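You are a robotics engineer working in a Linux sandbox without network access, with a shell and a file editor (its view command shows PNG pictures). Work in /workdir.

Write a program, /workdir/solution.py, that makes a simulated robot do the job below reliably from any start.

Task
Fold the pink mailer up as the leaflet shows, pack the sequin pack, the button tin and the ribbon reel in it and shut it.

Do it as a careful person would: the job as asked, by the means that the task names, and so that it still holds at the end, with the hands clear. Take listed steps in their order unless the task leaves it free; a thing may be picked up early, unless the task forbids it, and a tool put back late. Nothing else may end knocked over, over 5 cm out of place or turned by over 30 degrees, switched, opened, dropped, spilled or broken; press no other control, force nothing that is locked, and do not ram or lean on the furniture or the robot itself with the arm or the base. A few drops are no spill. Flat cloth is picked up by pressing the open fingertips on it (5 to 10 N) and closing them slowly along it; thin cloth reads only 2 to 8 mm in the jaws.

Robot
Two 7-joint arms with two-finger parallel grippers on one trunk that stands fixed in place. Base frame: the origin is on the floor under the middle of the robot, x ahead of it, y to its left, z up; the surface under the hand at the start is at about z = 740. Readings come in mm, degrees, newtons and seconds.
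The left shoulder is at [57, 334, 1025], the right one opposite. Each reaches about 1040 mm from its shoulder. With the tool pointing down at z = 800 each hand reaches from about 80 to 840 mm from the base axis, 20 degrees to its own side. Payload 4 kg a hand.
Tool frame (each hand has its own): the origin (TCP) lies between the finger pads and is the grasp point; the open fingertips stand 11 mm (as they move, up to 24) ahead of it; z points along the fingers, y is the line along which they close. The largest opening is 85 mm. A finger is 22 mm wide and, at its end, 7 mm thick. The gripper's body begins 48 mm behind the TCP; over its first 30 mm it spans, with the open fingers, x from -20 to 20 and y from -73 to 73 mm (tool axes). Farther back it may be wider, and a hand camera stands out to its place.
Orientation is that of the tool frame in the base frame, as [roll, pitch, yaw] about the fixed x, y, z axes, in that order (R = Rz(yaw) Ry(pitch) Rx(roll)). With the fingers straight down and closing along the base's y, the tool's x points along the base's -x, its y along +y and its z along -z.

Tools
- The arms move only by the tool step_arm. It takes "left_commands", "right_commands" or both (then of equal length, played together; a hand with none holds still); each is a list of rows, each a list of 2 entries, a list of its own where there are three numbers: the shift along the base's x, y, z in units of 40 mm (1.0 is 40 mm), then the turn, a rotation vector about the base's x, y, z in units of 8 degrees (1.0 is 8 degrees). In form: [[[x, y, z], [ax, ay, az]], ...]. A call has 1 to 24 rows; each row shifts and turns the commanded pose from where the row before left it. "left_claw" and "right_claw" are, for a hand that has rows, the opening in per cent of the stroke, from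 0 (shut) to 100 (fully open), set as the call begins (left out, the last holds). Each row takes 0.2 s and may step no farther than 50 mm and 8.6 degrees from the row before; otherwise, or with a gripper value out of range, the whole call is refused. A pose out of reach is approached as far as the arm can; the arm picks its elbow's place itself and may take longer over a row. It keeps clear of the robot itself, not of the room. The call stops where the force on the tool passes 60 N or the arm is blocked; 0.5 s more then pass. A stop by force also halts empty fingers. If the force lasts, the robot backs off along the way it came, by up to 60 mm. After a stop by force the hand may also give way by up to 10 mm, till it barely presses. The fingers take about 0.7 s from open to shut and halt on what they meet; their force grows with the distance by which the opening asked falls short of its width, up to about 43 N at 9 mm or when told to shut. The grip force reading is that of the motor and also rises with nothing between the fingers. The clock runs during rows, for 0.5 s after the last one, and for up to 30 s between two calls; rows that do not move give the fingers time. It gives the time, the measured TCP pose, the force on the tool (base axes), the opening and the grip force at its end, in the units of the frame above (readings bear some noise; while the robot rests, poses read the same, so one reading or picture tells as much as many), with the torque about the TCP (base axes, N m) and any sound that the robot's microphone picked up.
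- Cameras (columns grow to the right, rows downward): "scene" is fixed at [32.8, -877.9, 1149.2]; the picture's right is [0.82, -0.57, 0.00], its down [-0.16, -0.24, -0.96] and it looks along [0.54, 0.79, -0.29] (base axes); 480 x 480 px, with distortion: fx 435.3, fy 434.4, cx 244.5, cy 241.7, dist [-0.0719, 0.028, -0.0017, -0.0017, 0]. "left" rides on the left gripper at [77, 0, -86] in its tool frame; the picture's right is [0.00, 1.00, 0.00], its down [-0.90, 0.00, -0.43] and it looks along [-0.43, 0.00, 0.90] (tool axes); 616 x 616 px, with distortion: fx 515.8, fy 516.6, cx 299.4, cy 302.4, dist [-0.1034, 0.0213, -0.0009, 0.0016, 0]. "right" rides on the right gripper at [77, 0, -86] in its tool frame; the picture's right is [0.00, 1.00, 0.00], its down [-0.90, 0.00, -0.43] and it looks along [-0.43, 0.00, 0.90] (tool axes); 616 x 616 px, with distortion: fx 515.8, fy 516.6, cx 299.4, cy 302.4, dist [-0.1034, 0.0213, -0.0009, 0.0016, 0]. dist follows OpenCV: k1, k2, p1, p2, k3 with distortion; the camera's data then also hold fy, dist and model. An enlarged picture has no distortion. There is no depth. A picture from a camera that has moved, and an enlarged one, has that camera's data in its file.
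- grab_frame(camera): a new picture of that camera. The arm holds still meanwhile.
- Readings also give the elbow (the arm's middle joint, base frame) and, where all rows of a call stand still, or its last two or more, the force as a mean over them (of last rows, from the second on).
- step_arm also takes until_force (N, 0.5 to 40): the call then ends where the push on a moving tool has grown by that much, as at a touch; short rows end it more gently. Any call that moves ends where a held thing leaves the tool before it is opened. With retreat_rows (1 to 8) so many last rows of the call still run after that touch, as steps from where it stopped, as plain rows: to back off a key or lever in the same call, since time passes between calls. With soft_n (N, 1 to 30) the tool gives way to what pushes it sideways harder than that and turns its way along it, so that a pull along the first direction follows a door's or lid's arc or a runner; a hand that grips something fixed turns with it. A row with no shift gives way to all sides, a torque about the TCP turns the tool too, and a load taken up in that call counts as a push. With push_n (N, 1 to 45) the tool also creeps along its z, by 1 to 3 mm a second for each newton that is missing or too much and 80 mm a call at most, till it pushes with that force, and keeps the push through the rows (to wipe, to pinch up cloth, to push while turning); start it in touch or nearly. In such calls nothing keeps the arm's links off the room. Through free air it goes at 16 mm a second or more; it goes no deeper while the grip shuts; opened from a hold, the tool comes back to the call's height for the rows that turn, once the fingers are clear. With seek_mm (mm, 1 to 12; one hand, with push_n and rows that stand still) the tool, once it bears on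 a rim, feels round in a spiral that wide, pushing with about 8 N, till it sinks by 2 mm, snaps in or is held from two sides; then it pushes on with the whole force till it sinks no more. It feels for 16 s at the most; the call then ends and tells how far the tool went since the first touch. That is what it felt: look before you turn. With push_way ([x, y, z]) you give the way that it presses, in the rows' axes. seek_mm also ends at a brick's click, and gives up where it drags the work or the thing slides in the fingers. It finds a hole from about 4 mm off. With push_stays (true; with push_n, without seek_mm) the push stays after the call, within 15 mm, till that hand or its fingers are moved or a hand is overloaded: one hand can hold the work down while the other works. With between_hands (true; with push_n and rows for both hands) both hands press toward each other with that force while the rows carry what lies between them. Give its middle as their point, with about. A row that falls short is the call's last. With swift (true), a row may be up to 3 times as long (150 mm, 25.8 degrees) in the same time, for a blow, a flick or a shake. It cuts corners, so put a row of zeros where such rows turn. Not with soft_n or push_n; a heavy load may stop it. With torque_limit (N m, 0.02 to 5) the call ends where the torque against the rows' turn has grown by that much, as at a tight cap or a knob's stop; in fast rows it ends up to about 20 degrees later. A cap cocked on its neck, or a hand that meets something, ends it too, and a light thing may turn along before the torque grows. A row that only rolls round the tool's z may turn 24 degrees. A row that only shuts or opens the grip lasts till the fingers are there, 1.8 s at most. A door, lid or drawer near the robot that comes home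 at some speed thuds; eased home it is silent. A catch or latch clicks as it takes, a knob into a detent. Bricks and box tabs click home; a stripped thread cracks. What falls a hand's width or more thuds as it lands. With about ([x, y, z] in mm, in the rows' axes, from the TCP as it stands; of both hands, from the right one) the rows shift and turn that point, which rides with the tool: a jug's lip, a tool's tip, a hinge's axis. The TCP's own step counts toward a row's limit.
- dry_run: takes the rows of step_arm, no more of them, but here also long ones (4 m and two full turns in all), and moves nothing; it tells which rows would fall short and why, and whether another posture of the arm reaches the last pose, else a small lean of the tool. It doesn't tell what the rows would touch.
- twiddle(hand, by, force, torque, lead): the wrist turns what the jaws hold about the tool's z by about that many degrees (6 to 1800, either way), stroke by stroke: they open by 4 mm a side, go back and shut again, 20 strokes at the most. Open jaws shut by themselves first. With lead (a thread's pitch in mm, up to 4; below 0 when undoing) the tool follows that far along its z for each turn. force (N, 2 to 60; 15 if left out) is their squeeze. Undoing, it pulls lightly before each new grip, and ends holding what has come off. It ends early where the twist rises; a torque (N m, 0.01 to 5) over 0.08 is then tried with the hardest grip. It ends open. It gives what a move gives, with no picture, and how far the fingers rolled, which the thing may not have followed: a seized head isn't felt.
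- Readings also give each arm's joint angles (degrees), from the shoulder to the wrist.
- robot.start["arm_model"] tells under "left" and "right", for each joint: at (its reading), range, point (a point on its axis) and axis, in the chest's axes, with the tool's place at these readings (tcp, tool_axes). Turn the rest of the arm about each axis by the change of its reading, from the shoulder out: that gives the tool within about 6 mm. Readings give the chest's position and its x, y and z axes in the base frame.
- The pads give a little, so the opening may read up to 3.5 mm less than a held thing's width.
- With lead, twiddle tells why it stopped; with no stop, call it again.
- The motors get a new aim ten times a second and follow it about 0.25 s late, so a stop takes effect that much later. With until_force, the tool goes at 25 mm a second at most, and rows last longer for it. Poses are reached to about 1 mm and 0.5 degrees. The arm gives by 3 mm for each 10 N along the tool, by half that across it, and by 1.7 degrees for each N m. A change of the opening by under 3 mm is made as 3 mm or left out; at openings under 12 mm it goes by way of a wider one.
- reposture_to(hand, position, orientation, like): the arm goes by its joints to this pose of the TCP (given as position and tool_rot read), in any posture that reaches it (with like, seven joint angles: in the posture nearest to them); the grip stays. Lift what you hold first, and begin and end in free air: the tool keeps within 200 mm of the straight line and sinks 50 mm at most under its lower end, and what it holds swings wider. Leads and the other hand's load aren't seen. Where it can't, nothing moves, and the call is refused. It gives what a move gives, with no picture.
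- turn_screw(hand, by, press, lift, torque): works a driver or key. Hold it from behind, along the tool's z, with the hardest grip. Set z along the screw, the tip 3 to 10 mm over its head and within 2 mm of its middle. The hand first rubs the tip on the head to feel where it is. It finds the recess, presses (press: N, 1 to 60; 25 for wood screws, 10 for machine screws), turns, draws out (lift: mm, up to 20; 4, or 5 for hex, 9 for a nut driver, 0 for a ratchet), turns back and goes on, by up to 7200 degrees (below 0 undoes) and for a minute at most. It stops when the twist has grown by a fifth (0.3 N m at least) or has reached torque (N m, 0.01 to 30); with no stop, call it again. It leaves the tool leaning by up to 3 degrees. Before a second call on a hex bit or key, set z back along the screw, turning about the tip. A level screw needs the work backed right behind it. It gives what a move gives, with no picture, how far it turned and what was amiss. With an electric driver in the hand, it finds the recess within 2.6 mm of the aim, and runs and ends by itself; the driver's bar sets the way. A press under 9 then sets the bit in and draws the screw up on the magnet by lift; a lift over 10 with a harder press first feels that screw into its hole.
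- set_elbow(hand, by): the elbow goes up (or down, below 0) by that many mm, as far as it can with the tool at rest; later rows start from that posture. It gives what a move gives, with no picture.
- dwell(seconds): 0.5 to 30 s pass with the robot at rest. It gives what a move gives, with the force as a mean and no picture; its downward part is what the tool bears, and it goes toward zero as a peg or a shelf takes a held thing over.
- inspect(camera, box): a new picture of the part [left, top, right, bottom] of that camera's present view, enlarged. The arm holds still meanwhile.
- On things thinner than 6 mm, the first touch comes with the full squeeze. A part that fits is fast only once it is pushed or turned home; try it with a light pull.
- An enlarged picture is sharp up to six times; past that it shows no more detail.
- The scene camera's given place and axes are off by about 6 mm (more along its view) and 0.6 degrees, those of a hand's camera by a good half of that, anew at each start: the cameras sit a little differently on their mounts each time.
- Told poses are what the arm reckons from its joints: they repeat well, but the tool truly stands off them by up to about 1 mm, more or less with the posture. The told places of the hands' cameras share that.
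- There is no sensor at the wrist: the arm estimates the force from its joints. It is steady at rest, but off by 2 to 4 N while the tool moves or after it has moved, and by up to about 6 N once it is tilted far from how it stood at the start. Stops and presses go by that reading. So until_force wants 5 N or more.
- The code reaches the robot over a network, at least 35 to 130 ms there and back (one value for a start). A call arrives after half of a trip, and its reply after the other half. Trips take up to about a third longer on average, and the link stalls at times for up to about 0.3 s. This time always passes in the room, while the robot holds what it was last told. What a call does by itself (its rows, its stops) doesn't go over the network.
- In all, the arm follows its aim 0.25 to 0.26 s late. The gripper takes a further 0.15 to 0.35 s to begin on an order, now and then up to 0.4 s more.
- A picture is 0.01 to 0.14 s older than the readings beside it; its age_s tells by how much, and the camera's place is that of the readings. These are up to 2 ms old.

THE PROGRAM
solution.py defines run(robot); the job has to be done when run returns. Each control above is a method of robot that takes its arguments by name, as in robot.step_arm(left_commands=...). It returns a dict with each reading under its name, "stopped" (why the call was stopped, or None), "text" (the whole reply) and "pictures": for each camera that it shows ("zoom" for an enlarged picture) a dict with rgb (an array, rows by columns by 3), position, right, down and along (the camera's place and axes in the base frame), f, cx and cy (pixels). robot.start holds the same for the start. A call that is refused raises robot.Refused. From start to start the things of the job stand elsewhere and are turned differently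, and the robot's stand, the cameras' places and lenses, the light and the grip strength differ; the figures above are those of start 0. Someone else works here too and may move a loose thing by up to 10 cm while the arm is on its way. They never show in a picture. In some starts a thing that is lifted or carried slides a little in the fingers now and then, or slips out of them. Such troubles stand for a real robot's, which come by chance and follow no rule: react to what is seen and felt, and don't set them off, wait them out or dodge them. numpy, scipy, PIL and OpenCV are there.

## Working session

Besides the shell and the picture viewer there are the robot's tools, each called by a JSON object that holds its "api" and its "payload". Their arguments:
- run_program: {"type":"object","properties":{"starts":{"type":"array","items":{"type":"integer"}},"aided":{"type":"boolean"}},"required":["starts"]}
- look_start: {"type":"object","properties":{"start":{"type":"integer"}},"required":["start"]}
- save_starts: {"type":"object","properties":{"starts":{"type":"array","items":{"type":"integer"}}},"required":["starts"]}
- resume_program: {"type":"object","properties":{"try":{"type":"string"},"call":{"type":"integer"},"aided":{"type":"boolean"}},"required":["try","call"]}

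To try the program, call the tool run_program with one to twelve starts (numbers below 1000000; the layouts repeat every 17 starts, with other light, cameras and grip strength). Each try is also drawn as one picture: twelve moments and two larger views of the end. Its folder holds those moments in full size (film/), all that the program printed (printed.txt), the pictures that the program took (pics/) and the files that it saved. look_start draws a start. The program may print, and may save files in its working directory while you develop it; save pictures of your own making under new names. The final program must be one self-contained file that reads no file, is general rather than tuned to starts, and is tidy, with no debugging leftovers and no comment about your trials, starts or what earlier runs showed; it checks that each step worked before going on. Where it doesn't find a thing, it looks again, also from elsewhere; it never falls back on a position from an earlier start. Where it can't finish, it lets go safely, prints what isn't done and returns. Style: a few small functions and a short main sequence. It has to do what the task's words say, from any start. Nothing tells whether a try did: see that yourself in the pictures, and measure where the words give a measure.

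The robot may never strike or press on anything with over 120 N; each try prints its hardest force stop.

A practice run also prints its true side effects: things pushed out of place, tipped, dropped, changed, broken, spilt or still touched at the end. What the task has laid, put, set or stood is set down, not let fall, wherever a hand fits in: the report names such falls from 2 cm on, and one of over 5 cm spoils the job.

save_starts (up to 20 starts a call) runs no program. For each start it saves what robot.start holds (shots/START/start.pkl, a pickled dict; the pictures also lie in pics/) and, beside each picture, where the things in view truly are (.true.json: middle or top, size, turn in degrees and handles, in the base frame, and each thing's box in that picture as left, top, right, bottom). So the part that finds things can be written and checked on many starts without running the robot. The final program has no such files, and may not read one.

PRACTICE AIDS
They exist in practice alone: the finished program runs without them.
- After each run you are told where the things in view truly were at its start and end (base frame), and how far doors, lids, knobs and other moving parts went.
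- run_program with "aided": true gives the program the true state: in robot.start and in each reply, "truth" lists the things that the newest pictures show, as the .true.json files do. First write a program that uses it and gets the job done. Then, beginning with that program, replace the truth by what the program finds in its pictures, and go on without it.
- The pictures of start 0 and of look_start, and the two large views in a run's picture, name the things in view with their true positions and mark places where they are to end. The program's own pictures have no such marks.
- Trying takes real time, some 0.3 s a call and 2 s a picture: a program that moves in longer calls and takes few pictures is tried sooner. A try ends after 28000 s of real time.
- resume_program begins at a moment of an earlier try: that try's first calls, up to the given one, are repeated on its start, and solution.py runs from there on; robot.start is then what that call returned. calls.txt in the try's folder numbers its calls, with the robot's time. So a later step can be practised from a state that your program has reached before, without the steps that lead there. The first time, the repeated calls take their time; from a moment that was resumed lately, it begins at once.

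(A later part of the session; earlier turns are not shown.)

```bash
cd /workdir; ls runs | tail -3; cut -c1-170 runs/*_start15/../$(ls runs | grep start15 | tail -1)/log.txt
```

```text
014_start0
014_start11
014_start15
1 rest t3 l(-224,-20,200) F1,0,-1 M530,-3,741,-94,0
2 rest t4 l(-225,-20,200) F0,1,-0 w85.1 
3 rest t6 l(-225,-20,200) F1,1,-1 
4 rest t9 r(225,-20,200) F1,-0,1 
5 rest t10 r(225,-20,200) F0,0,1 w85.1 
6 rest t11 r(225,-21,200) F2,-0,0 
7 pin t14 l(23,36,19) F0,0,-0 w0.0 
8 pin t16 l(23,37,4) F-7,-9,29 M530,-4,741,-94,0
9 look 
10 pry t20 l(22,37,4) F-7,-9,29 r(32,-146,21) F-1,1,-0 w19.6 M531,-4,741,-94,0
11 pry t21 l(22,37,4) F-7,-9,29 r(31,-138,0) F-1,-1,0 
12 pry t22 l(23,41,4) F-5,-4,25 r(31,-129,0) F-1,-8,3 M534,-5,741,-94,0
13 pry t23 l(23,41,4) F-5,-4,26 r(31,-128,10) F-1,-6,-3 M534,-5,742,-94,0 F=8
14 pry t26 l(23,43,4) F-3,-1,24 r(33,-125,9) F3,-9,4 M537,-5,742,-94,1 F=10
15 pry t28 l(22,40,4) F-1,3,23 r(32,-106,33) F-1,-4,0 M541,-5,742,-94,0 F=44
16 raise_front t32 l(22,40,4) F-1,3,23 r(47,-25,31) F1,-9,7 M541,-6,741,-94,0 F=141 Lfe=-11 Rfe=-11
17 raise_front t38 l(22,40,4) F-1,3,23 r(47,-24,30) F1,-7,5 F=143 Lfe=-19 Rfe=-19
18 raise_front t40 l(22,40,4) F-1,2,23 r(35,-81,43) F-0,-0,-1 F=84 Lfe=-6 Rfe=-6
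19 rest t45 l(22,40,4) F-1,2,23 r(224,-20,201) F2,-0,-0 
20 rest t46 l(22,40,4) F-2,2,23 r(224,-20,201) F3,-1,1 w85.1 
21 rest t49 l(22,40,4) F-2,2,23 r(224,-20,200) F2,-0,1 M540,-6,741,-94,0
22 unpin t50 l(20,29,20) F1,-1,0 M536,-4,742,-94,0
23 rest t54 l(-224,-20,201) F1,1,-0 
24 rest t55 l(-224,-20,200) F-1,1,0 w84.8 
25 rest t56 l(-224,-20,200) F-0,1,-0 
STAGE front 25
26 look 
27 pin t60 r(14,191,20) F-1,-1,0 w0.0 
28 pin t61 r(14,194,5) F4,-8,26 M538,-4,742,-94,0
29 look 
30 pry t64 l(-167,193,24) F-1,-1,0 w19.6 r(14,192,5) F4,-8,25 
31 pry t66 l(-159,193,0) F1,-0,3 r(14,192,5) F4,-8,26 
32 pry t68 l(-153,194,1) F-9,-2,4 r(14,192,5) F4,-8,26 
33 pry t69 l(-152,193,9) F-8,1,-2 r(14,192,5) F4,-8,25 Lw=9
34 pry t72 l(-146,192,8) F-7,-2,4 r(14,192,5) F5,-8,26 M538,-3,742,-94,0 Lw=20
35 pry t74 l(-125,191,31) F-2,-0,-1 r(14,191,5) F5,-8,26 Lw=54
36 raise_back t75 l(-91,192,39) F-2,-1,-1 r(14,191,5) F4,-8,26 Lw=100
37 raise_back t76 r(14,191,5) F5,-8,26 
38 raise_back t80 l(-127,189,76) F0,1,0 w50.7 r(14,191,5) F4,-8,26 Lw=52
39 raise_back t81 l(-98,189,23) F-0,-0,-0 r(14,191,5) F4,-8,26 
40 raise_back t83 l(-98,190,21) F2,2,-5 w2.8 r(14,192,5) F4,-8,26 Lw=62
41 raise_back t84 r(15,189,114) F-1,-0,-0 M539,-3,742,-94,0
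42 pin t88 r(148,11,19) F0,-1,-1 w0.0 M539,-2,742,-94,0
43 pin t89 r(148,12,4) F5,-8,41 Rt=1
44 raise_back t94 l(-112,-6,119) F2,2,5 r(146,12,4) F2,-7,40 M536,-1,742,-93,0 Lw=-7 Rbe=1
45 raise_back t96 l(-111,-53,77) F2,-1,12 r(146,12,4) F2,-7,40 M536,-1,741,-93,0 Lw=-10 Lbe=-4 Rbe=-5
46 raise_back t103 l(-111,-54,75) F1,-3,9 r(146,12,4) F2,-7,40 Lbe=-16 Rbe=-16
47 raise_back t106 l(-114,69,132) F-1,-0,2 r(146,12,4) F2,-7,41 M536,-1,742,-93,0 lid=2 Lw=-2 Lbe=-3 Rbe=-3
48 raise_back t108 l(-112,70,131) F1,1,-0 w30.0 r(146,12,4) F2,-7,40 lid=1 Lw=5
49 rest t111 l(-225,-20,200) F1,-0,-0 r(146,12,4) F3,-7,41 B=82
50 rest t112 l(-225,-20,200) F1,0,-1 w85.1 r(146,12,4) F3,-7,41 M537,-1,742,-93,0
51 rest t115 l(-225,-20,200) F0,1,-1 r(146,12,4) F3,-7,40 
52 unpin t117 r(148,10,19) F1,-0,-1 M536,-2,742,-93,0
53 rest t120 r(225,-19,198) F1,-1,1 
54 rest t122 r(225,-19,199) F1,-1,0 w85.1 
55 rest t123 r(224,-20,200) F-0,-1,-0 
STAGE back 55
56 look 
57 pin t127 r(24,-1,20) F2,-0,0 w0.0 
58 pin t128 r(25,0,3) F11,-9,36 M536,-1,741,-93,0
59 look 
60 fold_ears t130 l(-182,-89,80) F-1,2,0 w0.0 r(25,0,3) F11,-9,36 
61 fold_ears t134 l(-72,-31,43) F-1,-1,0 r(26,9,3) F9,2,31 M549,-5,741,-99,0 F=118 B=80 Lfe=2
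62 fold_ears t139 r(26,9,3) F9,2,31 
63 fold_ears t141 l(-121,-33,42) F1,2,-1 r(26,9,3) F9,1,32 F=99 Lfe=11
64 fold_ears t142 l(-171,-26,92) F1,-0,-1 r(26,9,3) F9,1,32 F=84 Lfe=6
65 fold_ears t144 l(-184,91,79) F-1,0,-0 w0.0 r(26,9,3) F8,1,31 
66 fold_ears t148 l(-72,34,44) F-1,-1,1 r(26,9,3) F8,1,31 B=82 Lbe=-1
67 fold_ears t154 r(25,9,3) F8,1,31 
68 fold_ears t156 l(-122,36,44) F0,-0,-0 r(25,9,3) F8,1,31 
69 fold_ears t158 l(-170,29,93) F1,1,-0 r(25,9,3) F8,1,31 M549,-4,741,-99,0
70 rest t159 l(-225,-19,201) F-1,-1,-2 r(25,9,3) F9,1,32 
71 rest t161 l(-226,-19,201) F0,1,1 w84.8 r(25,9,3) F8,1,31 
72 rest t162 l(-225,-20,200) F-0,0,-0 r(25,9,3) F8,1,31 
73 look 
74 unpin t163 r(24,-11,19) F1,-1,1 M545,-4,741,-99,0 B=81
75 rest t166 r(224,-20,199) F2,1,1 
76 rest t168 r(224,-21,199) F2,1,0 w85.1 
77 rest t168 r(224,-20,200) F2,1,0 
STAGE earsL 77
78 pin t172 l(-26,1,19) F0,0,0 w0.0 
79 pin t173 l(-25,1,3) F-7,-11,34 
80 look 
81 fold_ears t175 l(-26,5,3) F-7,-11,34 r(183,-89,78) F0,0,2 w0.0 
82 fold_ears t180 l(-32,19,4) F-8,9,28 r(73,-35,43) F6,-7,2 M565,0,743,-92,1 F=104 B=80 Lt=1 Lfe=5 Rt=2 Ro=-3 Rfe=18
83 fold_ears t185 l(-31,19,4) F-8,9,28 M565,0,742,-91,1 F=106 Rfe=15
84 fold_ears t188 l(-28,17,3) F-5,8,27 r(120,-33,42) F1,0,1 M564,-3,741,-90,0 F=89 Lfe=4 Rt=1 Ro=0 Rfe=8
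85 fold_ears t189 l(-28,17,3) F-6,8,27 r(171,-27,92) F1,-0,-1 F=84 Rfe=7
86 fold_ears t190 l(-28,17,3) F-5,8,27 r(182,91,78) F2,-2,1 w0.0 
87 fold_ears t194 l(-28,17,3) F-5,8,27 r(70,34,44) F1,-0,-1 
88 fold_ears t200 l(-28,17,3) F-5,7,27 
89 fold_ears t202 l(-28,17,3) F-5,7,27 r(121,36,44) F0,-0,1 
90 fold_ears t203 l(-28,17,3) F-5,7,28 r(171,29,93) F-1,-0,0 
91 rest t204 l(-28,17,3) F-5,7,27 r(226,-19,200) F2,-0,1 
92 rest t206 l(-28,17,3) F-5,7,27 r(225,-20,200) F2,-1,1 w85.1 
93 rest t206 l(-28,17,3) F-5,7,27 r(225,-20,200) F2,-1,1 
STAGE earsR 93
94 look 
95 pry t209 l(-24,2,3) F-4,7,27 r(254,-0,21) F-0,-1,1 w19.9 M563,-3,741,-90,0
96 pry t210 l(-24,2,3) F-4,7,27 r(246,-0,0) F-1,-0,3 
97 pry t211 l(-24,2,3) F-4,7,27 r(241,-1,0) F10,1,4 
98 pry t212 l(-24,2,3) F-4,7,27 r(240,-1,10) F11,0,0 Rt=5 Ri=5
99 pry t215 l(-24,2,3) F-5,7,28 r(233,1,8) F8,-1,3 Rt=8 Ri=8 Ro=1
100 pry t216 l(-24,2,3) F-4,7,28 r(213,-0,32) F2,0,-1 Rt=30 Ri=14 Ro=3
101 roll_side t219 l(-24,2,3) F-4,7,28 r(109,-0,49) F2,0,1 F=83 Rt=132 Ri=8 Rfe=3
102 roll_side t224 l(-23,2,3) F-4,6,28 
103 roll_side t225 l(-23,2,3) F-5,6,28 r(209,-0,49) F1,0,1 Rt=76 Ri=1 Ro=0
104 roll_side t228 l(-23,2,3) F-4,6,28 r(200,-5,71) F3,-1,1 w59.9 
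105 roll_side t231 l(-23,2,3) F-4,6,27 r(75,-6,55) F1,-0,0 Rt=143 Ri=6
106 roll_side t232 l(-23,2,3) F-4,6,28 r(80,-6,42) F-0,-0,1 w45.6 Rt=144
107 roll_side t233 l(-23,2,3) F-4,6,28 r(85,-6,32) F0,0,0 w30.8 M562,-3,741,-90,0 Rt=148
108 roll_side t234 l(-23,2,3) F-4,6,28 r(92,-6,25) F-2,1,1 w17.6 Rt=153
109 roll_side t236 l(-23,2,3) F-4,6,28 r(95,-6,21) F-1,0,0 w0.0 Rt=158
110 roll_side t238 l(-23,2,3) F-4,6,28 r(95,-6,22) F-1,1,0 w40.0 Rt=152 Ri=5
111 rest t242 l(-23,1,3) F-5,6,29 r(224,-22,201) F2,-2,0 Ro=1
112 rest t244 l(-23,1,3) F-4,6,28 r(225,-22,200) F1,-1,2 w84.8 
113 rest t245 l(-23,1,3) F-4,6,28 r(225,-19,200) F1,-0,1 
114 look 
115 unpin t246 l(-24,-8,19) F0,1,-0 M557,-3,741,-90,0 B=78 lid=0
116 rest t249 l(-225,-20,200) F1,0,-1 Rt=91 Ri=1
117 rest t251 l(-225,-19,199) F0,1,1 w85.1 
118 rest t251 l(-225,-19,200) F1,-0,0 
STAGE sideR 118
119 pin t256 r(26,-1,20) F-0,-1,1 w0.0 
120 pin t257 r(25,0,3) F8,-8,31 
121 look 
122 pry t259 l(-254,-0,20) F-0,-0,0 w19.6 r(25,6,3) F8,-8,31 
123 pry t261 l(-246,-1,0) F-0,-0,2 r(25,6,3) F8,-7,30 
124 pry t262 l(-241,-1,0) F-12,-1,4 r(25,6,3) F8,-7,30 
125 pry t263 l(-240,-1,10) F-10,2,-1 r(25,6,3) F8,-7,30 Lt=5 Li=5
126 pry t265 l(-232,1,9) F-5,0,2 r(25,6,3) F8,-8,31 Lt=8 Li=8 Lo=2
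127 pry t267 l(-213,-1,33) F-2,2,-1 r(25,5,3) F8,-8,31 Lt=30 Li=13
128 roll_side t271 l(-109,-1,49) F-1,1,1 r(25,5,3) F8,-7,30 M558,-3,741,-90,0 Lt=132 Li=8
129 roll_side t275 r(25,6,3) F8,-7,30 M558,-2,741,-90,0
130 roll_side t277 l(-208,0,49) F-0,-0,-1 r(25,6,3) F7,-7,30 Lt=76 Li=1 Lo=0
131 roll_side t280 l(-199,-5,71) F0,0,-0 w59.6 r(25,6,3) F8,-7,30 
132 roll_side t283 l(-74,-5,55) F-1,-0,1 r(25,6,3) F7,-6,29 Lt=143 Li=6 Lfe=3
133 roll_side t285 l(-79,-7,42) F0,0,-0 w44.8 r(25,6,3) F7,-6,30 
134 roll_side t286 l(-86,-5,32) F-0,-0,0 w29.7 r(25,6,3) F7,-6,30 Lt=148
135 roll_side t287 l(-91,-6,24) F-0,-0,2 w17.6 r(25,6,3) F7,-5,30 Lt=154
136 roll_side t289 l(-95,-6,22) F0,-0,0 w0.0 r(25,6,3) F7,-5,30 Lt=158
137 roll_side t291 l(-95,-7,22) F-0,0,0 w40.0 r(24,6,3) F7,-5,30 Lt=152 Li=5
138 rest t295 l(-225,-22,200) F1,1,-1 r(24,6,3) F7,-5,30 
139 rest t297 l(-225,-21,200) F-0,1,-0 w85.1 r(24,6,3) F7,-5,30 
140 rest t298 l(-225,-20,200) F0,1,0 r(24,6,3) F7,-5,30 
141 unpin t299 r(26,4,20) F1,-0,1 M558,-3,741,-90,0
142 rest t303 r(224,-20,199) F2,0,-1 Lt=91 Li=1
143 rest t304 r(224,-19,199) F2,-0,1 w85.1 
144 rest t305 r(225,-19,200) F3,-1,1 
145 look 
STAGE sideL 145
1 rest t3 l(-224,-20,200) F1,0,-1 M530,-3,741,-94,0
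2 rest t4 l(-225,-20,200) F0,1,-0 w85.1 
3 rest t6 l(-225,-20,200) F1,1,-1 
4 rest t9 r(225,-20,200) F1,-0,1 
5 rest t10 r(225,-20,200) F0,0,1 w85.1 
6 rest t11 r(225,-21,200) F2,-0,0 
7 pin t14 l(23,36,19) F0,0,-0 w0.0 
8 pin t16 l(23,37,4) F-7,-9,29 M530,-4,741,-94,0
9 look 
10 pry t20 l(22,37,4) F-7,-9,29 r(32,-146,21) F-1,1,-0 w19.6 M531,-4,741,-94,0
11 pry t21 l(22,37,4) F-7,-9,29 r(31,-138,0) F-1,-1,0 
12 pry t22 l(23,41,4) F-5,-4,25 r(31,-129,0) F-1,-8,3 M534,-5,741,-94,0
13 pry t23 l(23,41,4) F-5,-4,26 r(31,-128,10) F-1,-6,-3 M534,-5,742,-94,0 F=8
14 pry t26 l(23,43,4) F-3,-1,24 r(33,-125,9) F3,-9,4 M537,-5,742,-94,1 F=10
15 pry t28 l(22,40,4) F-1,3,23 r(32,-106,33) F-1,-4,0 M541,-5,742,-94,0 F=44
16 raise_front t32 l(22,40,4) F-1,3,23 r(47,-25,31) F1,-9,7 M541,-6,741,-94,0 F=141 Lfe=-11 Rfe=-11
17 raise_front t38 l(22,40,4) F-1,3,23 r(47,-24,30) F1,-7,5 F=143 Lfe=-19 Rfe=-19
18 raise_front t40 l(22,40,4) F-1,2,23 r(35,-81,43) F-0,-0,-1 F=84 Lfe=-6 Rfe=-6
19 rest t45 l(22,40,4) F-1,2,23 r(224,-20,201) F2,-0,-0 
20 rest t46 l(22,40,4) F-2,2,23 r(224,-20,201) F3,-1,1 w85.1 
21 rest t49 l(22,40,4) F-2,2,23 r(224,-20,200) F2,-0,1 M540,-6,741,-94,0
22 unpin t50 l(20,29,20) F1,-1,0 M536,-4,742,-94,0
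23 rest t54 l(-224,-20,201) F1,1,-0 
24 rest t55 l(-224,-20,200) F-1,1,0 w84.8 
25 rest t56 l(-224,-20,200) F-0,1,-0 
STAGE front 25
26 look 
27 pin t60 r(14,191,20) F-1,-1,0 w0.0 
28 pin t61 r(14,194,5) F4,-8,26 M538,-4,742,-94,0
29 look 
30 pry t64 l(-167,193,24) F-1,-1,0 w19.6 r(14,192,5) F4,-8,25 
31 pry t66 l(-159,193,0) F1,-0,3 r(14,192,5) F4,-8,26 
32 pry t68 l(-153,194,1) F-9,-2,4 r(14,192,5) F4,-8,26 
33 pry t69 l(-152,193,9) F-8,1,-2 r(14,192,5) F4,-8,25 Lw=9
34 pry t72 l(-146,192,8) F-7,-2,4 r(14,192,5) F5,-8,26 M538,-3,742,-94,0 Lw=20
35 pry t74 l(-125,191,31) F-2,-0,-1 r(14,191,5) F5,-8,26 Lw=54
36 raise_back t75 l(-91,192,39) F-2,-1,-1 r(14,191,5) F4,-8,26 Lw=100
37 raise_back t76 r(14,191,5) F5,-8,26 
38 raise_back t80 l(-127,189,76) F0,1,0 w50.7 r(14,191,5) F4,-8,26 Lw=52
39 raise_back t81 l(-98,189,23) F-0,-0,-0 r(14,191,5) F4,-8,26 
40 raise_back t83 l(-98,190,21) F2,2,-5 w2.8 r(14,192,5) F4,-8,26 Lw=62
41 raise_back t84 r(15,189,114) F-1,-0,-0 M539,-3,742,-94,0
42 pin t88 r(148,11,19) F0,-1,-1 w0.0 M539,-2,742,-94,0
43 pin t89 r(148,12,4) F5,-8,41 Rt=1
44 raise_back t94 l(-112,-6,119) F2,2,5 r(146,12,4) F2,-7,40 M536,-1,742,-93,0 Lw=-7 Rbe=1
45 raise_back t96 l(-111,-53,77) F2,-1,12 r(146,12,4) F2,-7,40 M536,-1,741,-93,0 Lw=-10 Lbe=-4 Rbe=-5
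46 raise_back t103 l(-111,-54,75) F1,-3,9 r(146,12,4) F2,-7,40 Lbe=-16 Rbe=-16
47 raise_back t106 l(-114,69,132) F-1,-0,2 r(146,12,4) F2,-7,41 M536,-1,742,-93,0 lid=2 Lw=-2 Lbe=-3 Rbe=-3
48 raise_back t108 l(-112,70,131) F1,1,-0 w30.0 r(146,12,4) F2,-7,40 lid=1 Lw=5
49 rest t111 l(-225,-20,200) F1,-0,-0 r(146,12,4) F3,-7,41 B=82
50 rest t112 l(-225,-20,200) F1,0,-1 w85.1 r(146,12,4) F3,-7,41 M537,-1,742,-93,0
51 rest t115 l(-225,-20,200) F0,1,-1 r(146,12,4) F3,-7,40 
52 unpin t117 r(148,10,19) F1,-0,-1 M536,-2,742,-93,0
53 rest t120 r(225,-19,198) F1,-1,1 
54 rest t122 r(225,-19,199) F1,-1,0 w85.1 
55 rest t123 r(224,-20,200) F-0,-1,-0 
STAGE back 55
56 look 
57 pin t127 r(24,-1,20) F2,-0,0 w0.0 
58 pin t128 r(25,0,3) F11,-9,36 M536,-1,741,-93,0
59 look 
60 fold_ears t130 l(-182,-89,80) F-1,2,0 w0.0 r(25,0,3) F11,-9,36 
61 fold_ears t134 l(-72,-31,43) F-1,-1,0 r(26,9,3) F9,2,31 M549,-5,741,-99,0 F=118 B=80 Lfe=2
62 fold_ears t139 r(26,9,3) F9,2,31 
63 fold_ears t141 l(-121,-33,42) F1,2,-1 r(26,9,3) F9,1,32 F=99 Lfe=11
64 fold_ears t142 l(-171,-26,92) F1,-0,-1 r(26,9,3) F9,1,32 F=84 Lfe=6
65 fold_ears t144 l(-184,91,79) F-1,0,-0 w0.0 r(26,9,3) F8,1,31 
66 fold_ears t148 l(-72,34,44) F-1,-1,1 r(26,9,3) F8,1,31 B=82 Lbe=-1
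67 fold_ears t154 r(25,9,3) F8,1,31 
68 fold_ears t156 l(-122,36,44) F0,-0,-0 r(25,9,3) F8,1,31 
69 fold_ears t158 l(-170,29,93) F1,1,-0 r(25,9,3) F8,1,31 M549,-4,741,-99,0
70 rest t159 l(-225,-19,201) F-1,-1,-2 r(25,9,3) F9,1,32 
71 rest t161 l(-226,-19,201) F0,1,1 w84.8 r(25,9,3) F8,1,31 
72 rest t162 l(-225,-20,200) F-0,0,-0 r(25,9,3) F8,1,31 
73 look 
74 unpin t163 r(24,-11,19) F1,-1,1 M545,-4,741,-99,0 B=81
75 rest t166 r(224,-20,199) F2,1,1 
76 rest t168 r(224,-21,199) F2,1,0 w85.1 
77 rest t168 r(224,-20,200) F2,1,0 
STAGE earsL 77
78 pin t172 l(-26,1,19) F0,0,0 w0.0 
79 pin t173 l(-25,1,3) F-7,-11,34 
80 look 
81 fold_ears t175 l(-26,5,3) F-7,-11,34 r(183,-89,78) F0,0,2 w0.0 
82 fold_ears t180 l(-32,19,4) F-8,9,28 r(73,-35,43) F6,-7,2 M565,0,743,-92,1 F=104 B=80 Lt=1 Lfe=5 Rt=2 Ro=-3 Rfe=18
83 fold_ears t185 l(-31,19,4) F-8,9,28 M565,0,742,-91,1 F=106 Rfe=15
84 fold_ears t188 l(-28,17,3) F-5,8,27 r(120,-33,42) F1,0,1 M564,-3,741,-90,0 F=89 Lfe=4 Rt=1 Ro=0 Rfe=8
85 fold_ears t189 l(-28,17,3) F-6,8,27 r(171,-27,92) F1,-0,-1 F=84 Rfe=7
86 fold_ears t190 l(-28,17,3) F-5,8,27 r(182,91,78) F2,-2,1 w0.0 
87 fold_ears t194 l(-28,17,3) F-5,8,27 r(70,34,44) F1,-0,-1 
88 fold_ears t200 l(-28,17,3) F-5,7,27 
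89 fold_ears t202 l(-28,17,3) F-5,7,27 r(121,36,44) F0,-0,1 
90 fold_ears t203 l(-28,17,3) F-5,7,28 r(171,29,93) F-1,-0,0 
91 rest t204 l(-28,17,3) F-5,7,27 r(226,-19,200) F2,-0,1 
92 rest t206 l(-28,17,3) F-5,7,27 r(225,-20,200) F2,-1,1 w85.1 
93 rest t206 l(-28,17,3) F-5,7,27 r(225,-20,200) F2,-1,1 
STAGE earsR 93
94 look 
95 pry t209 l(-24,2,3) F-4,7,27 r(254,-0,21) F-0,-1,1 w19.9 M563,-3,741,-90,0
96 pry t210 l(-24,2,3) F-4,7,27 r(246,-0,0) F-1,-0,3 
97 pry t211 l(-24,2,3) F-4,7,27 r(241,-1,0) F10,1,4 
98 pry t212 l(-24,2,3) F-4,7,27 r(240,-1,10) F11,0,0 Rt=5 Ri=5
99 pry t215 l(-24,2,3) F-5,7,28 r(233,1,8) F8,-1,3 Rt=8 Ri=8 Ro=1
100 pry t216 l(-24,2,3) F-4,7,28 r(213,-0,32) F2,0,-1 Rt=30 Ri=14 Ro=3
101 roll_side t219 l(-24,2,3) F-4,7,28 r(109,-0,49) F2,0,1 F=83 Rt=132 Ri=8 Rfe=3
102 roll_side t224 l(-23,2,3) F-4,6,28 
103 roll_side t225 l(-23,2,3) F-5,6,28 r(209,-0,49) F1,0,1 Rt=76 Ri=1 Ro=0
104 roll_side t228 l(-23,2,3) F-4,6,28 r(200,-5,71) F3,-1,1 w59.9 
105 roll_side t231 l(-23,2,3) F-4,6,27 r(75,-6,55) F1,-0,0 Rt=143 Ri=6
106 roll_side t232 l(-23,2,3) F-4,6,28 r(80,-6,42) F-0,-0,1 w45.6 Rt=144
107 roll_side t233 l(-23,2,3) F-4,6,28 r(85,-6,32) F0,0,0 w30.8 M562,-3,741,-90,0 Rt=148
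108 roll_side t234 l(-23,2,3) F-4,6,28 r(92,-6,25) F-2,1,1 w17.6 Rt=153
109 roll_side t236 l(-23,2,3) F-4,6,28 r(95,-6,21) F-1,0,0 w0.0 Rt=158
110 roll_side t238 l(-23,2,3) F-4,6,28 r(95,-6,22) F-1,1,0 w40.0 Rt=152 Ri=5
111 rest t242 l(-23,1,3) F-5,6,29 r(224,-22,201) F2,-2,0 Ro=1
112 rest t244 l(-23,1,3) F-4,6,28 r(225,-22,200) F1,-1,2 w84.8 
< truncated lines 272-1400 >
...2,39) F-2,-1,-1 r(14,191,5) F4,-8,26 Lw=100
37 raise_back t76 r(14,191,5) F5,-8,26 
38 raise_back t80 l(-127,189,76) F0,1,0 w50.7 r(14,191,5) F4,-8,26 Lw=52
39 raise_back t81 l(-98,189,23) F-0,-0,-0 r(14,191,5) F4,-8,26 
40 raise_back t83 l(-98,190,21) F2,2,-5 w2.8 r(14,192,5) F4,-8,26 Lw=62
41 raise_back t84 r(15,189,114) F-1,-0,-0 M539,-3,742,-94,0
42 pin t88 r(148,11,19) F0,-1,-1 w0.0 M539,-2,742,-94,0
43 pin t89 r(148,12,4) F5,-8,41 Rt=1
44 raise_back t94 l(-112,-6,119) F2,2,5 r(146,12,4) F2,-7,40 M536,-1,742,-93,0 Lw=-7 Rbe=1
45 raise_back t96 l(-111,-53,77) F2,-1,12 r(146,12,4) F2,-7,40 M536,-1,741,-93,0 Lw=-10 Lbe=-4 Rbe=-5
46 raise_back t103 l(-111,-54,75) F1,-3,9 r(146,12,4) F2,-7,40 Lbe=-16 Rbe=-16
47 raise_back t106 l(-114,69,132) F-1,-0,2 r(146,12,4) F2,-7,41 M536,-1,742,-93,0 lid=2 Lw=-2 Lbe=-3 Rbe=-3
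48 raise_back t108 l(-112,70,131) F1,1,-0 w30.0 r(146,12,4) F2,-7,40 lid=1 Lw=5
49 rest t111 l(-225,-20,200) F1,-0,-0 r(146,12,4) F3,-7,41 B=82
50 rest t112 l(-225,-20,200) F1,0,-1 w85.1 r(146,12,4) F3,-7,41 M537,-1,742,-93,0
51 rest t115 l(-225,-20,200) F0,1,-1 r(146,12,4) F3,-7,40 
52 unpin t117 r(148,10,19) F1,-0,-1 M536,-2,742,-93,0
53 rest t120 r(225,-19,198) F1,-1,1 
54 rest t122 r(225,-19,199) F1,-1,0 w85.1 
55 rest t123 r(224,-20,200) F-0,-1,-0 
STAGE back 55
56 look 
57 pin t127 r(24,-1,20) F2,-0,0 w0.0 
58 pin t128 r(25,0,3) F11,-9,36 M536,-1,741,-93,0
59 look 
60 fold_ears t130 l(-182,-89,80) F-1,2,0 w0.0 r(25,0,3) F11,-9,36 
61 fold_ears t134 l(-72,-31,43) F-1,-1,0 r(26,9,3) F9,2,31 M549,-5,741,-99,0 F=118 B=80 Lfe=2
62 fold_ears t139 r(26,9,3) F9,2,31 
63 fold_ears t141 l(-121,-33,42) F1,2,-1 r(26,9,3) F9,1,32 F=99 Lfe=11
64 fold_ears t142 l(-171,-26,92) F1,-0,-1 r(26,9,3) F9,1,32 F=84 Lfe=6
65 fold_ears t144 l(-184,91,79) F-1,0,-0 w0.0 r(26,9,3) F8,1,31 
66 fold_ears t148 l(-72,34,44) F-1,-1,1 r(26,9,3) F8,1,31 B=82 Lbe=-1
67 fold_ears t154 r(25,9,3) F8,1,31 
68 fold_ears t156 l(-122,36,44) F0,-0,-0 r(25,9,3) F8,1,31 
69 fold_ears t158 l(-170,29,93) F1,1,-0 r(25,9,3) F8,1,31 M549,-4,741,-99,0
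70 rest t159 l(-225,-19,201) F-1,-1,-2 r(25,9,3) F9,1,32 
71 rest t161 l(-226,-19,201) F0,1,1 w84.8 r(25,9,3) F8,1,31 
72 rest t162 l(-225,-20,200) F-0,0,-0 r(25,9,3) F8,1,31 
73 look 
74 unpin t163 r(24,-11,19) F1,-1,1 M545,-4,741,-99,0 B=81
75 rest t166 r(224,-20,199) F2,1,1 
76 rest t168 r(224,-21,199) F2,1,0 w85.1 
77 rest t168 r(224,-20,200) F2,1,0 
STAGE earsL 77
78 pin t172 l(-26,1,19) F0,0,0 w0.0 
79 pin t173 l(-25,1,3) F-7,-11,34 
80 look 
81 fold_ears t175 l(-26,5,3) F-7,-11,34 r(183,-89,78) F0,0,2 w0.0 
82 fold_ears t180 l(-32,19,4) F-8,9,28 r(73,-35,43) F6,-7,2 M565,0,743,-92,1 F=104 B=80 Lt=1 Lfe=5 Rt=2 Ro=-3 Rfe=18
83 fold_ears t185 l(-31,19,4) F-8,9,28 M565,0,742,-91,1 F=106 Rfe=15
84 fold_ears t188 l(-28,17,3) F-5,8,27 r(120,-33,42) F1,0,1 M564,-3,741,-90,0 F=89 Lfe=4 Rt=1 Ro=0 Rfe=8
85 fold_ears t189 l(-28,17,3) F-6,8,27 r(171,-27,92) F1,-0,-1 F=84 Rfe=7
86 fold_ears t190 l(-28,17,3) F-5,8,27 r(182,91,78) F2,-2,1 w0.0 
87 fold_ears t194 l(-28,17,3) F-5,8,27 r(70,34,44) F1,-0,-1 
88 fold_ears t200 l(-28,17,3) F-5,7,27 
89 fold_ears t202 l(-28,17,3) F-5,7,27 r(121,36,44) F0,-0,1 
90 fold_ears t203 l(-28,17,3) F-5,7,28 r(171,29,93) F-1,-0,0 
91 rest t204 l(-28,17,3) F-5,7,27 r(226,-19,200) F2,-0,1 
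92 rest t206 l(-28,17,3) F-5,7,27 r(225,-20,200) F2,-1,1 w85.1 
93 rest t206 l(-28,17,3) F-5,7,27 r(225,-20,200) F2,-1,1 
STAGE earsR 93
94 look 
95 pry t209 l(-24,2,3) F-4,7,27 r(254,-0,21) F-0,-1,1 w19.9 M563,-3,741,-90,0
96 pry t210 l(-24,2,3) F-4,7,27 r(246,-0,0) F-1,-0,3 
97 pry t211 l(-24,2,3) F-4,7,27 r(241,-1,0) F10,1,4 
98 pry t212 l(-24,2,3) F-4,7,27 r(240,-1,10) F11,0,0 Rt=5 Ri=5
99 pry t215 l(-24,2,3) F-5,7,28 r(233,1,8) F8,-1,3 Rt=8 Ri=8 Ro=1
100 pry t216 l(-24,2,3) F-4,7,28 r(213,-0,32) F2,0,-1 Rt=30 Ri=14 Ro=3
101 roll_side t219 l(-24,2,3) F-4,7,28 r(109,-0,49) F2,0,1 F=83 Rt=132 Ri=8 Rfe=3
102 roll_side t224 l(-23,2,3) F-4,6,28 
103 roll_side t225 l(-23,2,3) F-5,6,28 r(209,-0,49) F1,0,1 Rt=76 Ri=1 Ro=0
104 roll_side t228 l(-23,2,3) F-4,6,28 r(200,-5,71) F3,-1,1 w59.9 
105 roll_side t231 l(-23,2,3) F-4,6,27 r(75,-6,55) F1,-0,0 Rt=143 Ri=6
106 roll_side t232 l(-23,2,3) F-4,6,28 r(80,-6,42) F-0,-0,1 w45.6 Rt=144
107 roll_side t233 l(-23,2,3) F-4,6,28 r(85,-6,32) F0,0,0 w30.8 M562,-3,741,-90,0 Rt=148
108 roll_side t234 l(-23,2,3) F-4,6,28 r(92,-6,25) F-2,1,1 w17.6 Rt=153
109 roll_side t236 l(-23,2,3) F-4,6,28 r(95,-6,21) F-1,0,0 w0.0 Rt=158
110 roll_side t238 l(-23,2,3) F-4,6,28 r(95,-6,22) F-1,1,0 w40.0 Rt=152 Ri=5
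111 rest t242 l(-23,1,3) F-5,6,29 r(224,-22,201) F2,-2,0 Ro=1
112 rest t244 l(-23,1,3) F-4,6,28 r(225,-22,200) F1,-1,2 w84.8 
113 rest t245 l(-23,1,3) F-4,6,28 r(225,-19,200) F1,-0,1 
114 look 
115 unpin t246 l(-24,-8,19) F0,1,-0 M557,-3,741,-90,0 B=78 lid=0
116 rest t249 l(-225,-20,200) F1,0,-1 Rt=91 Ri=1
117 rest t251 l(-225,-19,199) F0,1,1 w85.1 
118 rest t251 l(-225,-19,200) F1,-0,0 
STAGE sideR 118
119 pin t256 r(26,-1,20) F-0,-1,1 w0.0 
120 pin t257 r(25,0,3) F8,-8,31 
121 look 
122 pry t259 l(-254,-0,20) F-0,-0,0 w19.6 r(25,6,3) F8,-8,31 
123 pry t261 l(-246,-1,0) F-0,-0,2 r(25,6,3) F8,-7,30 
124 pry t262 l(-241,-1,0) F-12,-1,4 r(25,6,3) F8,-7,30 
125 pry t263 l(-240,-1,10) F-10,2,-1 r(25,6,3) F8,-7,30 Lt=5 Li=5
126 pry t265 l(-232,1,9) F-5,0,2 r(25,6,3) F8,-8,31 Lt=8 Li=8 Lo=2
127 pry t267 l(-213,-1,33) F-2,2,-1 r(25,5,3) F8,-8,31 Lt=30 Li=13
128 roll_side t271 l(-109,-1,49) F-1,1,1 r(25,5,3) F8,-7,30 M558,-3,741,-90,0 Lt=132 Li=8
129 roll_side t275 r(25,6,3) F8,-7,30 M558,-2,741,-90,0
130 roll_side t277 l(-208,0,49) F-0,-0,-1 r(25,6,3) F7,-7,30 Lt=76 Li=1 Lo=0
131 roll_side t280 l(-199,-5,71) F0,0,-0 w59.6 r(25,6,3) F8,-7,30 
132 roll_side t283 l(-74,-5,55) F-1,-0,1 r(25,6,3) F7,-6,29 Lt=143 Li=6 Lfe=3
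133 roll_side t285 l(-79,-7,42) F0,0,-0 w44.8 r(25,6,3) F7,-6,30 
134 roll_side t286 l(-86,-5,32) F-0,-0,0 w29.7 r(25,6,3) F7,-6,30 Lt=148
135 roll_side t287 l(-91,-6,24) F-0,-0,2 w17.6 r(25,6,3) F7,-5,30 Lt=154
136 roll_side t289 l(-95,-6,22) F0,-0,0 w0.0 r(25,6,3) F7,-5,30 Lt=158
137 roll_side t291 l(-95,-7,22) F-0,0,0 w40.0 r(24,6,3) F7,-5,30 Lt=152 Li=5
138 rest t295 l(-225,-22,200) F1,1,-1 r(24,6,3) F7,-5,30 
139 rest t297 l(-225,-21,200) F-0,1,-0 w85.1 r(24,6,3) F7,-5,30 
140 rest t298 l(-225,-20,200) F0,1,0 r(24,6,3) F7,-5,30 
141 unpin t299 r(26,4,20) F1,-0,1 M558,-3,741,-90,0
142 rest t303 r(224,-20,199) F2,0,-1 Lt=91 Li=1
143 rest t304 r(224,-19,199) F2,-0,1 w85.1 
144 rest t305 r(225,-19,200) F3,-1,1 
145 look 
STAGE sideL 145
1 rest t3 l(-224,-20,200) F1,0,-1 M530,-3,741,-94,0
2 rest t4 l(-225,-20,200) F0,1,-0 w85.1 
3 rest t6 l(-225,-20,200) F1,1,-1 
4 rest t9 r(225,-20,200) F1,-0,1 
5 rest t10 r(225,-20,200) F0,0,1 w85.1 
6 rest t11 r(225,-21,200) F2,-0,0 
7 pin t14 l(23,36,19) F0,0,-0 w0.0 
8 pin t16 l(23,37,4) F-7,-9,29 M530,-4,741,-94,0
9 look 
10 pry t20 l(22,37,4) F-7,-9,29 r(32,-146,21) F-1,1,-0 w19.6 M531,-4,741,-94,0
11 pry t21 l(22,37,4) F-7,-9,29 r(31,-138,0) F-1,-1,0 
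12 pry t22 l(23,41,4) F-5,-4,25 r(31,-129,0) F-1,-8,3 M534,-5,741,-94,0
13 pry t23 l(23,41,4) F-5,-4,26 r(31,-128,10) F-1,-6,-3 M534,-5,742,-94,0 F=8
14 pry t26 l(23,43,4) F-3,-1,24 r(33,-125,9) F3,-9,4 M537,-5,742,-94,1 F=10
15 pry t28 l(22,40,4) F-1,3,23 r(32,-106,33) F-1,-4,0 M541,-5,742,-94,0 F=44
16 raise_front t32 l(22,40,4) F-1,3,23 r(47,-25,31) F1,-9,7 M541,-6,741,-94,0 F=141 Lfe=-11 Rfe=-11
17 raise_front t38 l(22,40,4) F-1,3,23 r(47,-24,30) F1,-7,5 F=143 Lfe=-19 Rfe=-19
18 raise_front t40 l(22,40,4) F-1,2,23 r(35,-81,43) F-0,-0,-1 F=84 Lfe=-6 Rfe=-6
19 rest t45 l(22,40,4) F-1,2,23 r(224,-20,201) F2,-0,-0 
20 rest t46 l(22,40,4) F-2,2,23 r(224,-20,201) F3,-1,1 w85.1 
21 rest t49 l(22,40,4) F-2,2,23 r(224,-20,200) F2,-0,1 M540,-6,741,-94,0
22 unpin t50 l(20,29,20) F1,-1,0 M536,-4,742,-94,0
23 rest t54 l(-224,-20,201) F1,1,-0 
24 rest t55 l(-224,-20,200) F-1,1,0 w84.8 
25 rest t56 l(-224,-20,200) F-0,1,-0 
STAGE front 25
26 look 
27 pin t60 r(14,191,20) F-1,-1,0 w0.0 
28 pin t61 r(14,194,5) F4,-8,26 M538,-4,742,-94,0
29 look 
30 pry t64 l(-167,193,24) F-1,-1,0 w19.6 r(14,192,5) F4,-8,25 
31 pry t66 l(-159,193,0) F1,-0,3 r(14,192,5) F4,-8,26 
32 pry t68 l(-153,194,1) F-9,-2,4 r(14,192,5) F4,-8,26 
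33 pry t69 l(-152,193,9) F-8,1,-2 r(14,192,5) F4,-8,25 Lw=9
34 pry t72 l(-146,192,8) F-7,-2,4 r(14,192,5) F5,-8,26 M538,-3,742,-94,0 Lw=20
35 pry t74 l(-125,191,31) F-2,-0,-1 r(14,191,5) F5,-8,26 Lw=54
36 raise_back t75 l(-91,192,39) F-2,-1,-1 r(14,191,5) F4,-8,26 Lw=100
37 raise_back t76 r(14,191,5) F5,-8,26 
38 raise_back t80 l(-127,189,76) F0,1,0 w50.7 r(14,191,5) F4,-8,26 Lw=52
39 raise_back t81 l(-98,189,23) F-0,-0,-0 r(14,191,5) F4,-8,26 
40 raise_back t83 l(-98,190,21) F2,2,-5 w2.8 r(14,192,5) F4,-8,26 Lw=62
41 raise_back t84 r(15,189,114) F-1,-0,-0 M539,-3,742,-94,0
42 pin t88 r(148,11,19) F0,-1,-1 w0.0 M539,-2,742,-94,0
43 pin t89 r(148,12,4) F5,-8,41 Rt=1
44 raise_back t94 l(-112,-6,119) F2,2,5 r(146,12,4) F2,-7,40 M536,-1,742,-93,0 Lw=-7 Rbe=1
45 raise_back t96 l(-111,-53,77) F2,-1,12 r(146,12,4) F2,-7,40 M536,-1,741,-93,0 Lw=-10 Lbe=-4 Rbe=-5
46 raise_back t103 l(-111,-54,75) F1,-3,9 r(146,12,4) F2,-7,40 Lbe=-16 Rbe=-16
47 raise_back t106 l(-114,69,132) F-1,-0,2 r(146,12,4) F2,-7,41 M536,-1,742,-93,0 lid=2 Lw=-2 Lbe=-3 Rbe=-3
48 raise_back t108 l(-112,70,131) F1,1,-0 w30.0 r(146,12,4) F2,-7,40 lid=1 Lw=5
49 rest t111 l(-225,-20,200) F1,-0,-0 r(146,12,4) F3,-7,41 B=82
50 rest t112 l(-225,-20,200) F1,0,-1 w85.1 r(146,12,4) F3,-7,41 M537,-1,742,-93,0
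51 rest t115 l(-225,-20,200) F0,1,-1 r(146,12,4) F3,-7,40 
52 unpin t117 r(148,10,19) F1,-0,-1 M536,-2,742,-93,0
53 rest t120 r(225,-19,198) F1,-1,1 
54 rest t122 r(225,-19,199) F1,-1,0 w85.1 
55 rest t123 r(224,-20,200) F-0,-1,-0 
STAGE back 55
56 look 
57 pin t127 r(24,-1,20) F2,-0,0 w0.0 
58 pin t128 r(25,0,3) F11,-9,36 M536,-1,741,-93,0
59 look 
60 fold_ears t130 l(-182,-89,80) F-1,2,0 w0.0 r(25,0,3) F11,-9,36 
61 fold_ears t134 l(-72,-31,43) F-1,-1,0 r(26,9,3) F9,2,31 M549,-5,741,-99,0 F=118 B=80 Lfe=2
62 fold_ears t139 r(26,9,3) F9,2,31 
63 fold_ears t141 l(-121,-33,42) F1,2,-1 r(26,9,3) F9,1,32 F=99 Lfe=11
64 fold_ears t142 l(-171,-26,92) F1,-0,-1 r(26,9,3) F9,1,32 F=84 Lfe=6
65 fold_ears t144 l(-184,91,79) F-1,0,-0 w0.0 r(26,9,3) F8,1,31 
66 fold_ears t148 l(-72,34,44) F-1,-1,1 r(26,9,3) F8,1,31 B=82 Lbe=-1
67 fold_ears t154 r(25,9,3) F8,1,31 
68 fold_ears t156 l(-122,36,44) F0,-0,-0 r(25,9,3) F8,1,31 
69 fold_ears t158 l(-170,29,93) F1,1,-0 r(25,9,3) F8,1,31 M549,-4,741,-99,0
70 rest t159 l(-225,-19,201) F-1,-1,-2 r(25,9,3) F9,1,32 
71 rest t161 l(-226,-19,201) F0,1,1 w84.8 r(25,9,3) F8,1,31 
72 rest t162 l(-225,-20,200) F-0,0,-0 r(25,9,3) F8,1,31 
73 look 
74 unpin t163 r(24,-11,19) F1,-1,1 M545,-4,741,-99,0 B=81
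75 rest t166 r(224,-20,199) F2,1,1 
76 rest t168 r(224,-21,199) F2,1,0 w85.1 
77 rest t168 r(224,-20,200) F2,1,0 
STAGE earsL 77
78 pin t172 l(-26,1,19) F0,0,0 w0.0 
79 pin t173 l(-25,1,3) F-7,-11,34 
80 look 
81 fold_ears t175 l(-26,5,3) F-7,-11,34 r(183,-89,78) F0,0,2 w0.0 
82 fold_ears t180 l(-32,19,4) F-8,9,28 r(73,-35,43) F6,-7,2 M565,0,743,-92,1 F=104 B=80 Lt=1 Lfe=5 Rt=2 Ro=-3 Rfe=18
83 fold_ears t185 l(-31,19,4) F-8,9,28 M565,0,742,-91,1 F=106 Rfe=15
84 fold_ears t188 l(-28,17,3) F-5,8,27 r(120,-33,42) F1,0,1 M564,-3,741,-90,0 F=89 Lfe=4 Rt=1 Ro=0 Rfe=8
85 fold_ears t189 l(-28,17,3) F-6,8,27 r(171,-27,92) F1,-0,-1 F=84 Rfe=7
86 fold_ears t190 l(-28,17,3) F-5,8,27 r(182,91,78) F2,-2,1 w0.0 
87 fold_ears t194 l(-28,17,3) F-5,8,27 r(70,34,44) F1,-0,-1 
88 fold_ears t200 l(-28,17,3) F-5,7,27 
89 fold_ears t202 l(-28,17,3) F-5,7,27 r(121,36,44) F0,-0,1 
90 fold_ears t203 l(-28,17,3) F-5,7,28 r(171,29,93) F-1,-0,0 
91 rest t204 l(-28,17,3) F-5,7,27 r(226,-19,200) F2,-0,1 
92 rest t206 l(-28,17,3) F-5,7,27 r(225,-20,200) F2,-1,1 w85.1 
93 rest t206 l(-28,17,3) F-5,7,27 r(225,-20,200) F2,-1,1 
STAGE earsR 93
94 look 
95 pry t209 l(-24,2,3) F-4,7,27 r(254,-0,21) F-0,-1,1 w19.9 M563,-3,741,-90,0
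96 pry t210 l(-24,2,3) F-4,7,27 r(246,-0,0) F-1,-0,3 
97 pry t211 l(-24,2,3) F-4,7,27 r(241,-1,0) F10,1,4 
98 pry t212 l(-24,2,3) F-4,7,27 r(240,-1,10) F11,0,0 Rt=5 Ri=5
99 pry t215 l(-24,2,3) F-5,7,28 r(233,1,8) F8,-1,3 Rt=8 Ri=8 Ro=1
100 pry t216 l(-24,2,3) F-4,7,28 r(213,-0,32) F2,0,-1 Rt=30 Ri=14 Ro=3
101 roll_side t219 l(-24,2,3) F-4,7,28 r(109,-0,49) F2,0,1 F=83 Rt=132 Ri=8 Rfe=3
102 roll_side t224 l(-23,2,3) F-4,6,28 
103 roll_side t225 l(-23,2,3) F-5,6,28 r(209,-0,49) F1,0,1 Rt=76 Ri=1 Ro=0
104 roll_side t228 l(-23,2,3) F-4,6,28 r(200,-5,71) F3,-1,1 w59.9 
105 roll_side t231 l(-23,2,3) F-4,6,27 r(75,-6,55) F1,-0,0 Rt=143 Ri=6
106 roll_side t232 l(-23,2,3) F-4,6,28 r(80,-6,42) F-0,-0,1 w45.6 Rt=144
107 roll_side t233 l(-23,2,3) F-4,6,28 r(85,-6,32) F0,0,0 w30.8 M562,-3,741,-90,0 Rt=148
108 roll_side t234 l(-23,2,3) F-4,6,28 r(92,-6,25) F-2,1,1 w17.6 Rt=153
109 roll_side t236 l(-23,2,3) F-4,6,28 r(95,-6,21) F-1,0,0 w0.0 Rt=158
110 roll_side t238 l(-23,2,3) F-4,6,28 r(95,-6,22) F-1,1,0 w40.0 Rt=152 Ri=5
111 rest t242 l(-23,1,3) F-5,6,29 r(224,-22,201) F2,-2,0 Ro=1
112 rest t244 l(-23,1,3) F-4,6,28 r(225,-22,200) F1,-1,2 w84.8 
113 rest t245 l(-23,1,3) F-4,6,28 r(225,-19,200) F1,-0,1 
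114 look 
115 unpin t246 l(-24,-8,19) F0,1,-0 M557,-3,741,-90,0 B=78 lid=0
116 rest t249 l(-225,-20,200) F1,0,-1 Rt=91 Ri=1
117 rest t251 l(-225,-19,199) F0,1,1 w85.1 
118 rest t251 l(-225,-19,200) F1,-0,0 
STAGE sideR 118
119 pin t256 r(26,-1,20) F-0,-1,1 w0.0 
120 pin t257 r(25,0,3) F8,-8,31 
121 look 
122 pry t259 l(-254,-0,20) F-0,-0,0 w19.6 r(25,6,3) F8,-8,31 
123 pry t261 l(-246,-1,0) F-0,-0,2 r(25,6,3) F8,-7,30 
124 pry t262 l(-241,-1,0) F-12,-1,4 r(25,6,3) F8,-7,30 
125 pry t263 l(-240,-1,10) F-10,2,-1 r(25,6,3) F8,-7,30 Lt=5 Li=5
126 pry t265 l(-232,1,9) F-5,0,2 r(25,6,3) F8,-8,31 Lt=8 Li=8 Lo=2
127 pry t267 l(-213,-1,33) F-2,2,-1 r(25,5,3) F8,-8,31 Lt=30 Li=13
128 roll_side t271 l(-109,-1,49) F-1,1,1 r(25,5,3) F8,-7,30 M558,-3,741,-90,0 Lt=132 Li=8
129 roll_side t275 r(25,6,3) F8,-7,30 M558,-2,741,-90,0
130 roll_side t277 l(-208,0,49) F-0,-0,-1 r(25,6,3) F7,-7,30 Lt=76 Li=1 Lo=0
131 roll_side t280 l(-199,-5,71) F0,0,-0 w59.6 r(25,6,3) F8,-7,30 
132 roll_side t283 l(-74,-5,55) F-1,-0,1 r(25,6,3) F7,-6,29 Lt=143 Li=6 Lfe=3
133 roll_side t285 l(-79,-7,42) F0,0,-0 w44.8 r(25,6,3) F7,-6,30 
134 roll_side t286 l(-86,-5,32) F-0,-0,0 w29.7 r(25,6,3) F7,-6,30 Lt=148
135 roll_side t287 l(-91,-6,24) F-0,-0,2 w17.6 r(25,6,3) F7,-5,30 Lt=154
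136 roll_side t289 l(-95,-6,22) F0,-0,0 w0.0 r(25,6,3) F7,-5,30 Lt=158
137 roll_side t291 l(-95,-7,22) F-0,0,0 w40.0 r(24,6,3) F7,-5,30 Lt=152 Li=5
138 rest t295 l(-225,-22,200) F1,1,-1 r(24,6,3) F7,-5,30 
139 rest t297 l(-225,-21,200) F-0,1,-0 w85.1 r(24,6,3) F7,-5,30 
140 rest t298 l(-225,-20,200) F0,1,0 r(24,6,3) F7,-5,30 
141 unpin t299 r(26,4,20) F1,-0,1 M558,-3,741,-90,0
142 rest t303 r(224,-20,199) F2,0,-1 Lt=91 Li=1
143 rest t304 r(224,-19,199) F2,-0,1 w85.1 
144 rest t305 r(225,-19,200) F3,-1,1 
145 look 
STAGE sideL 145
```

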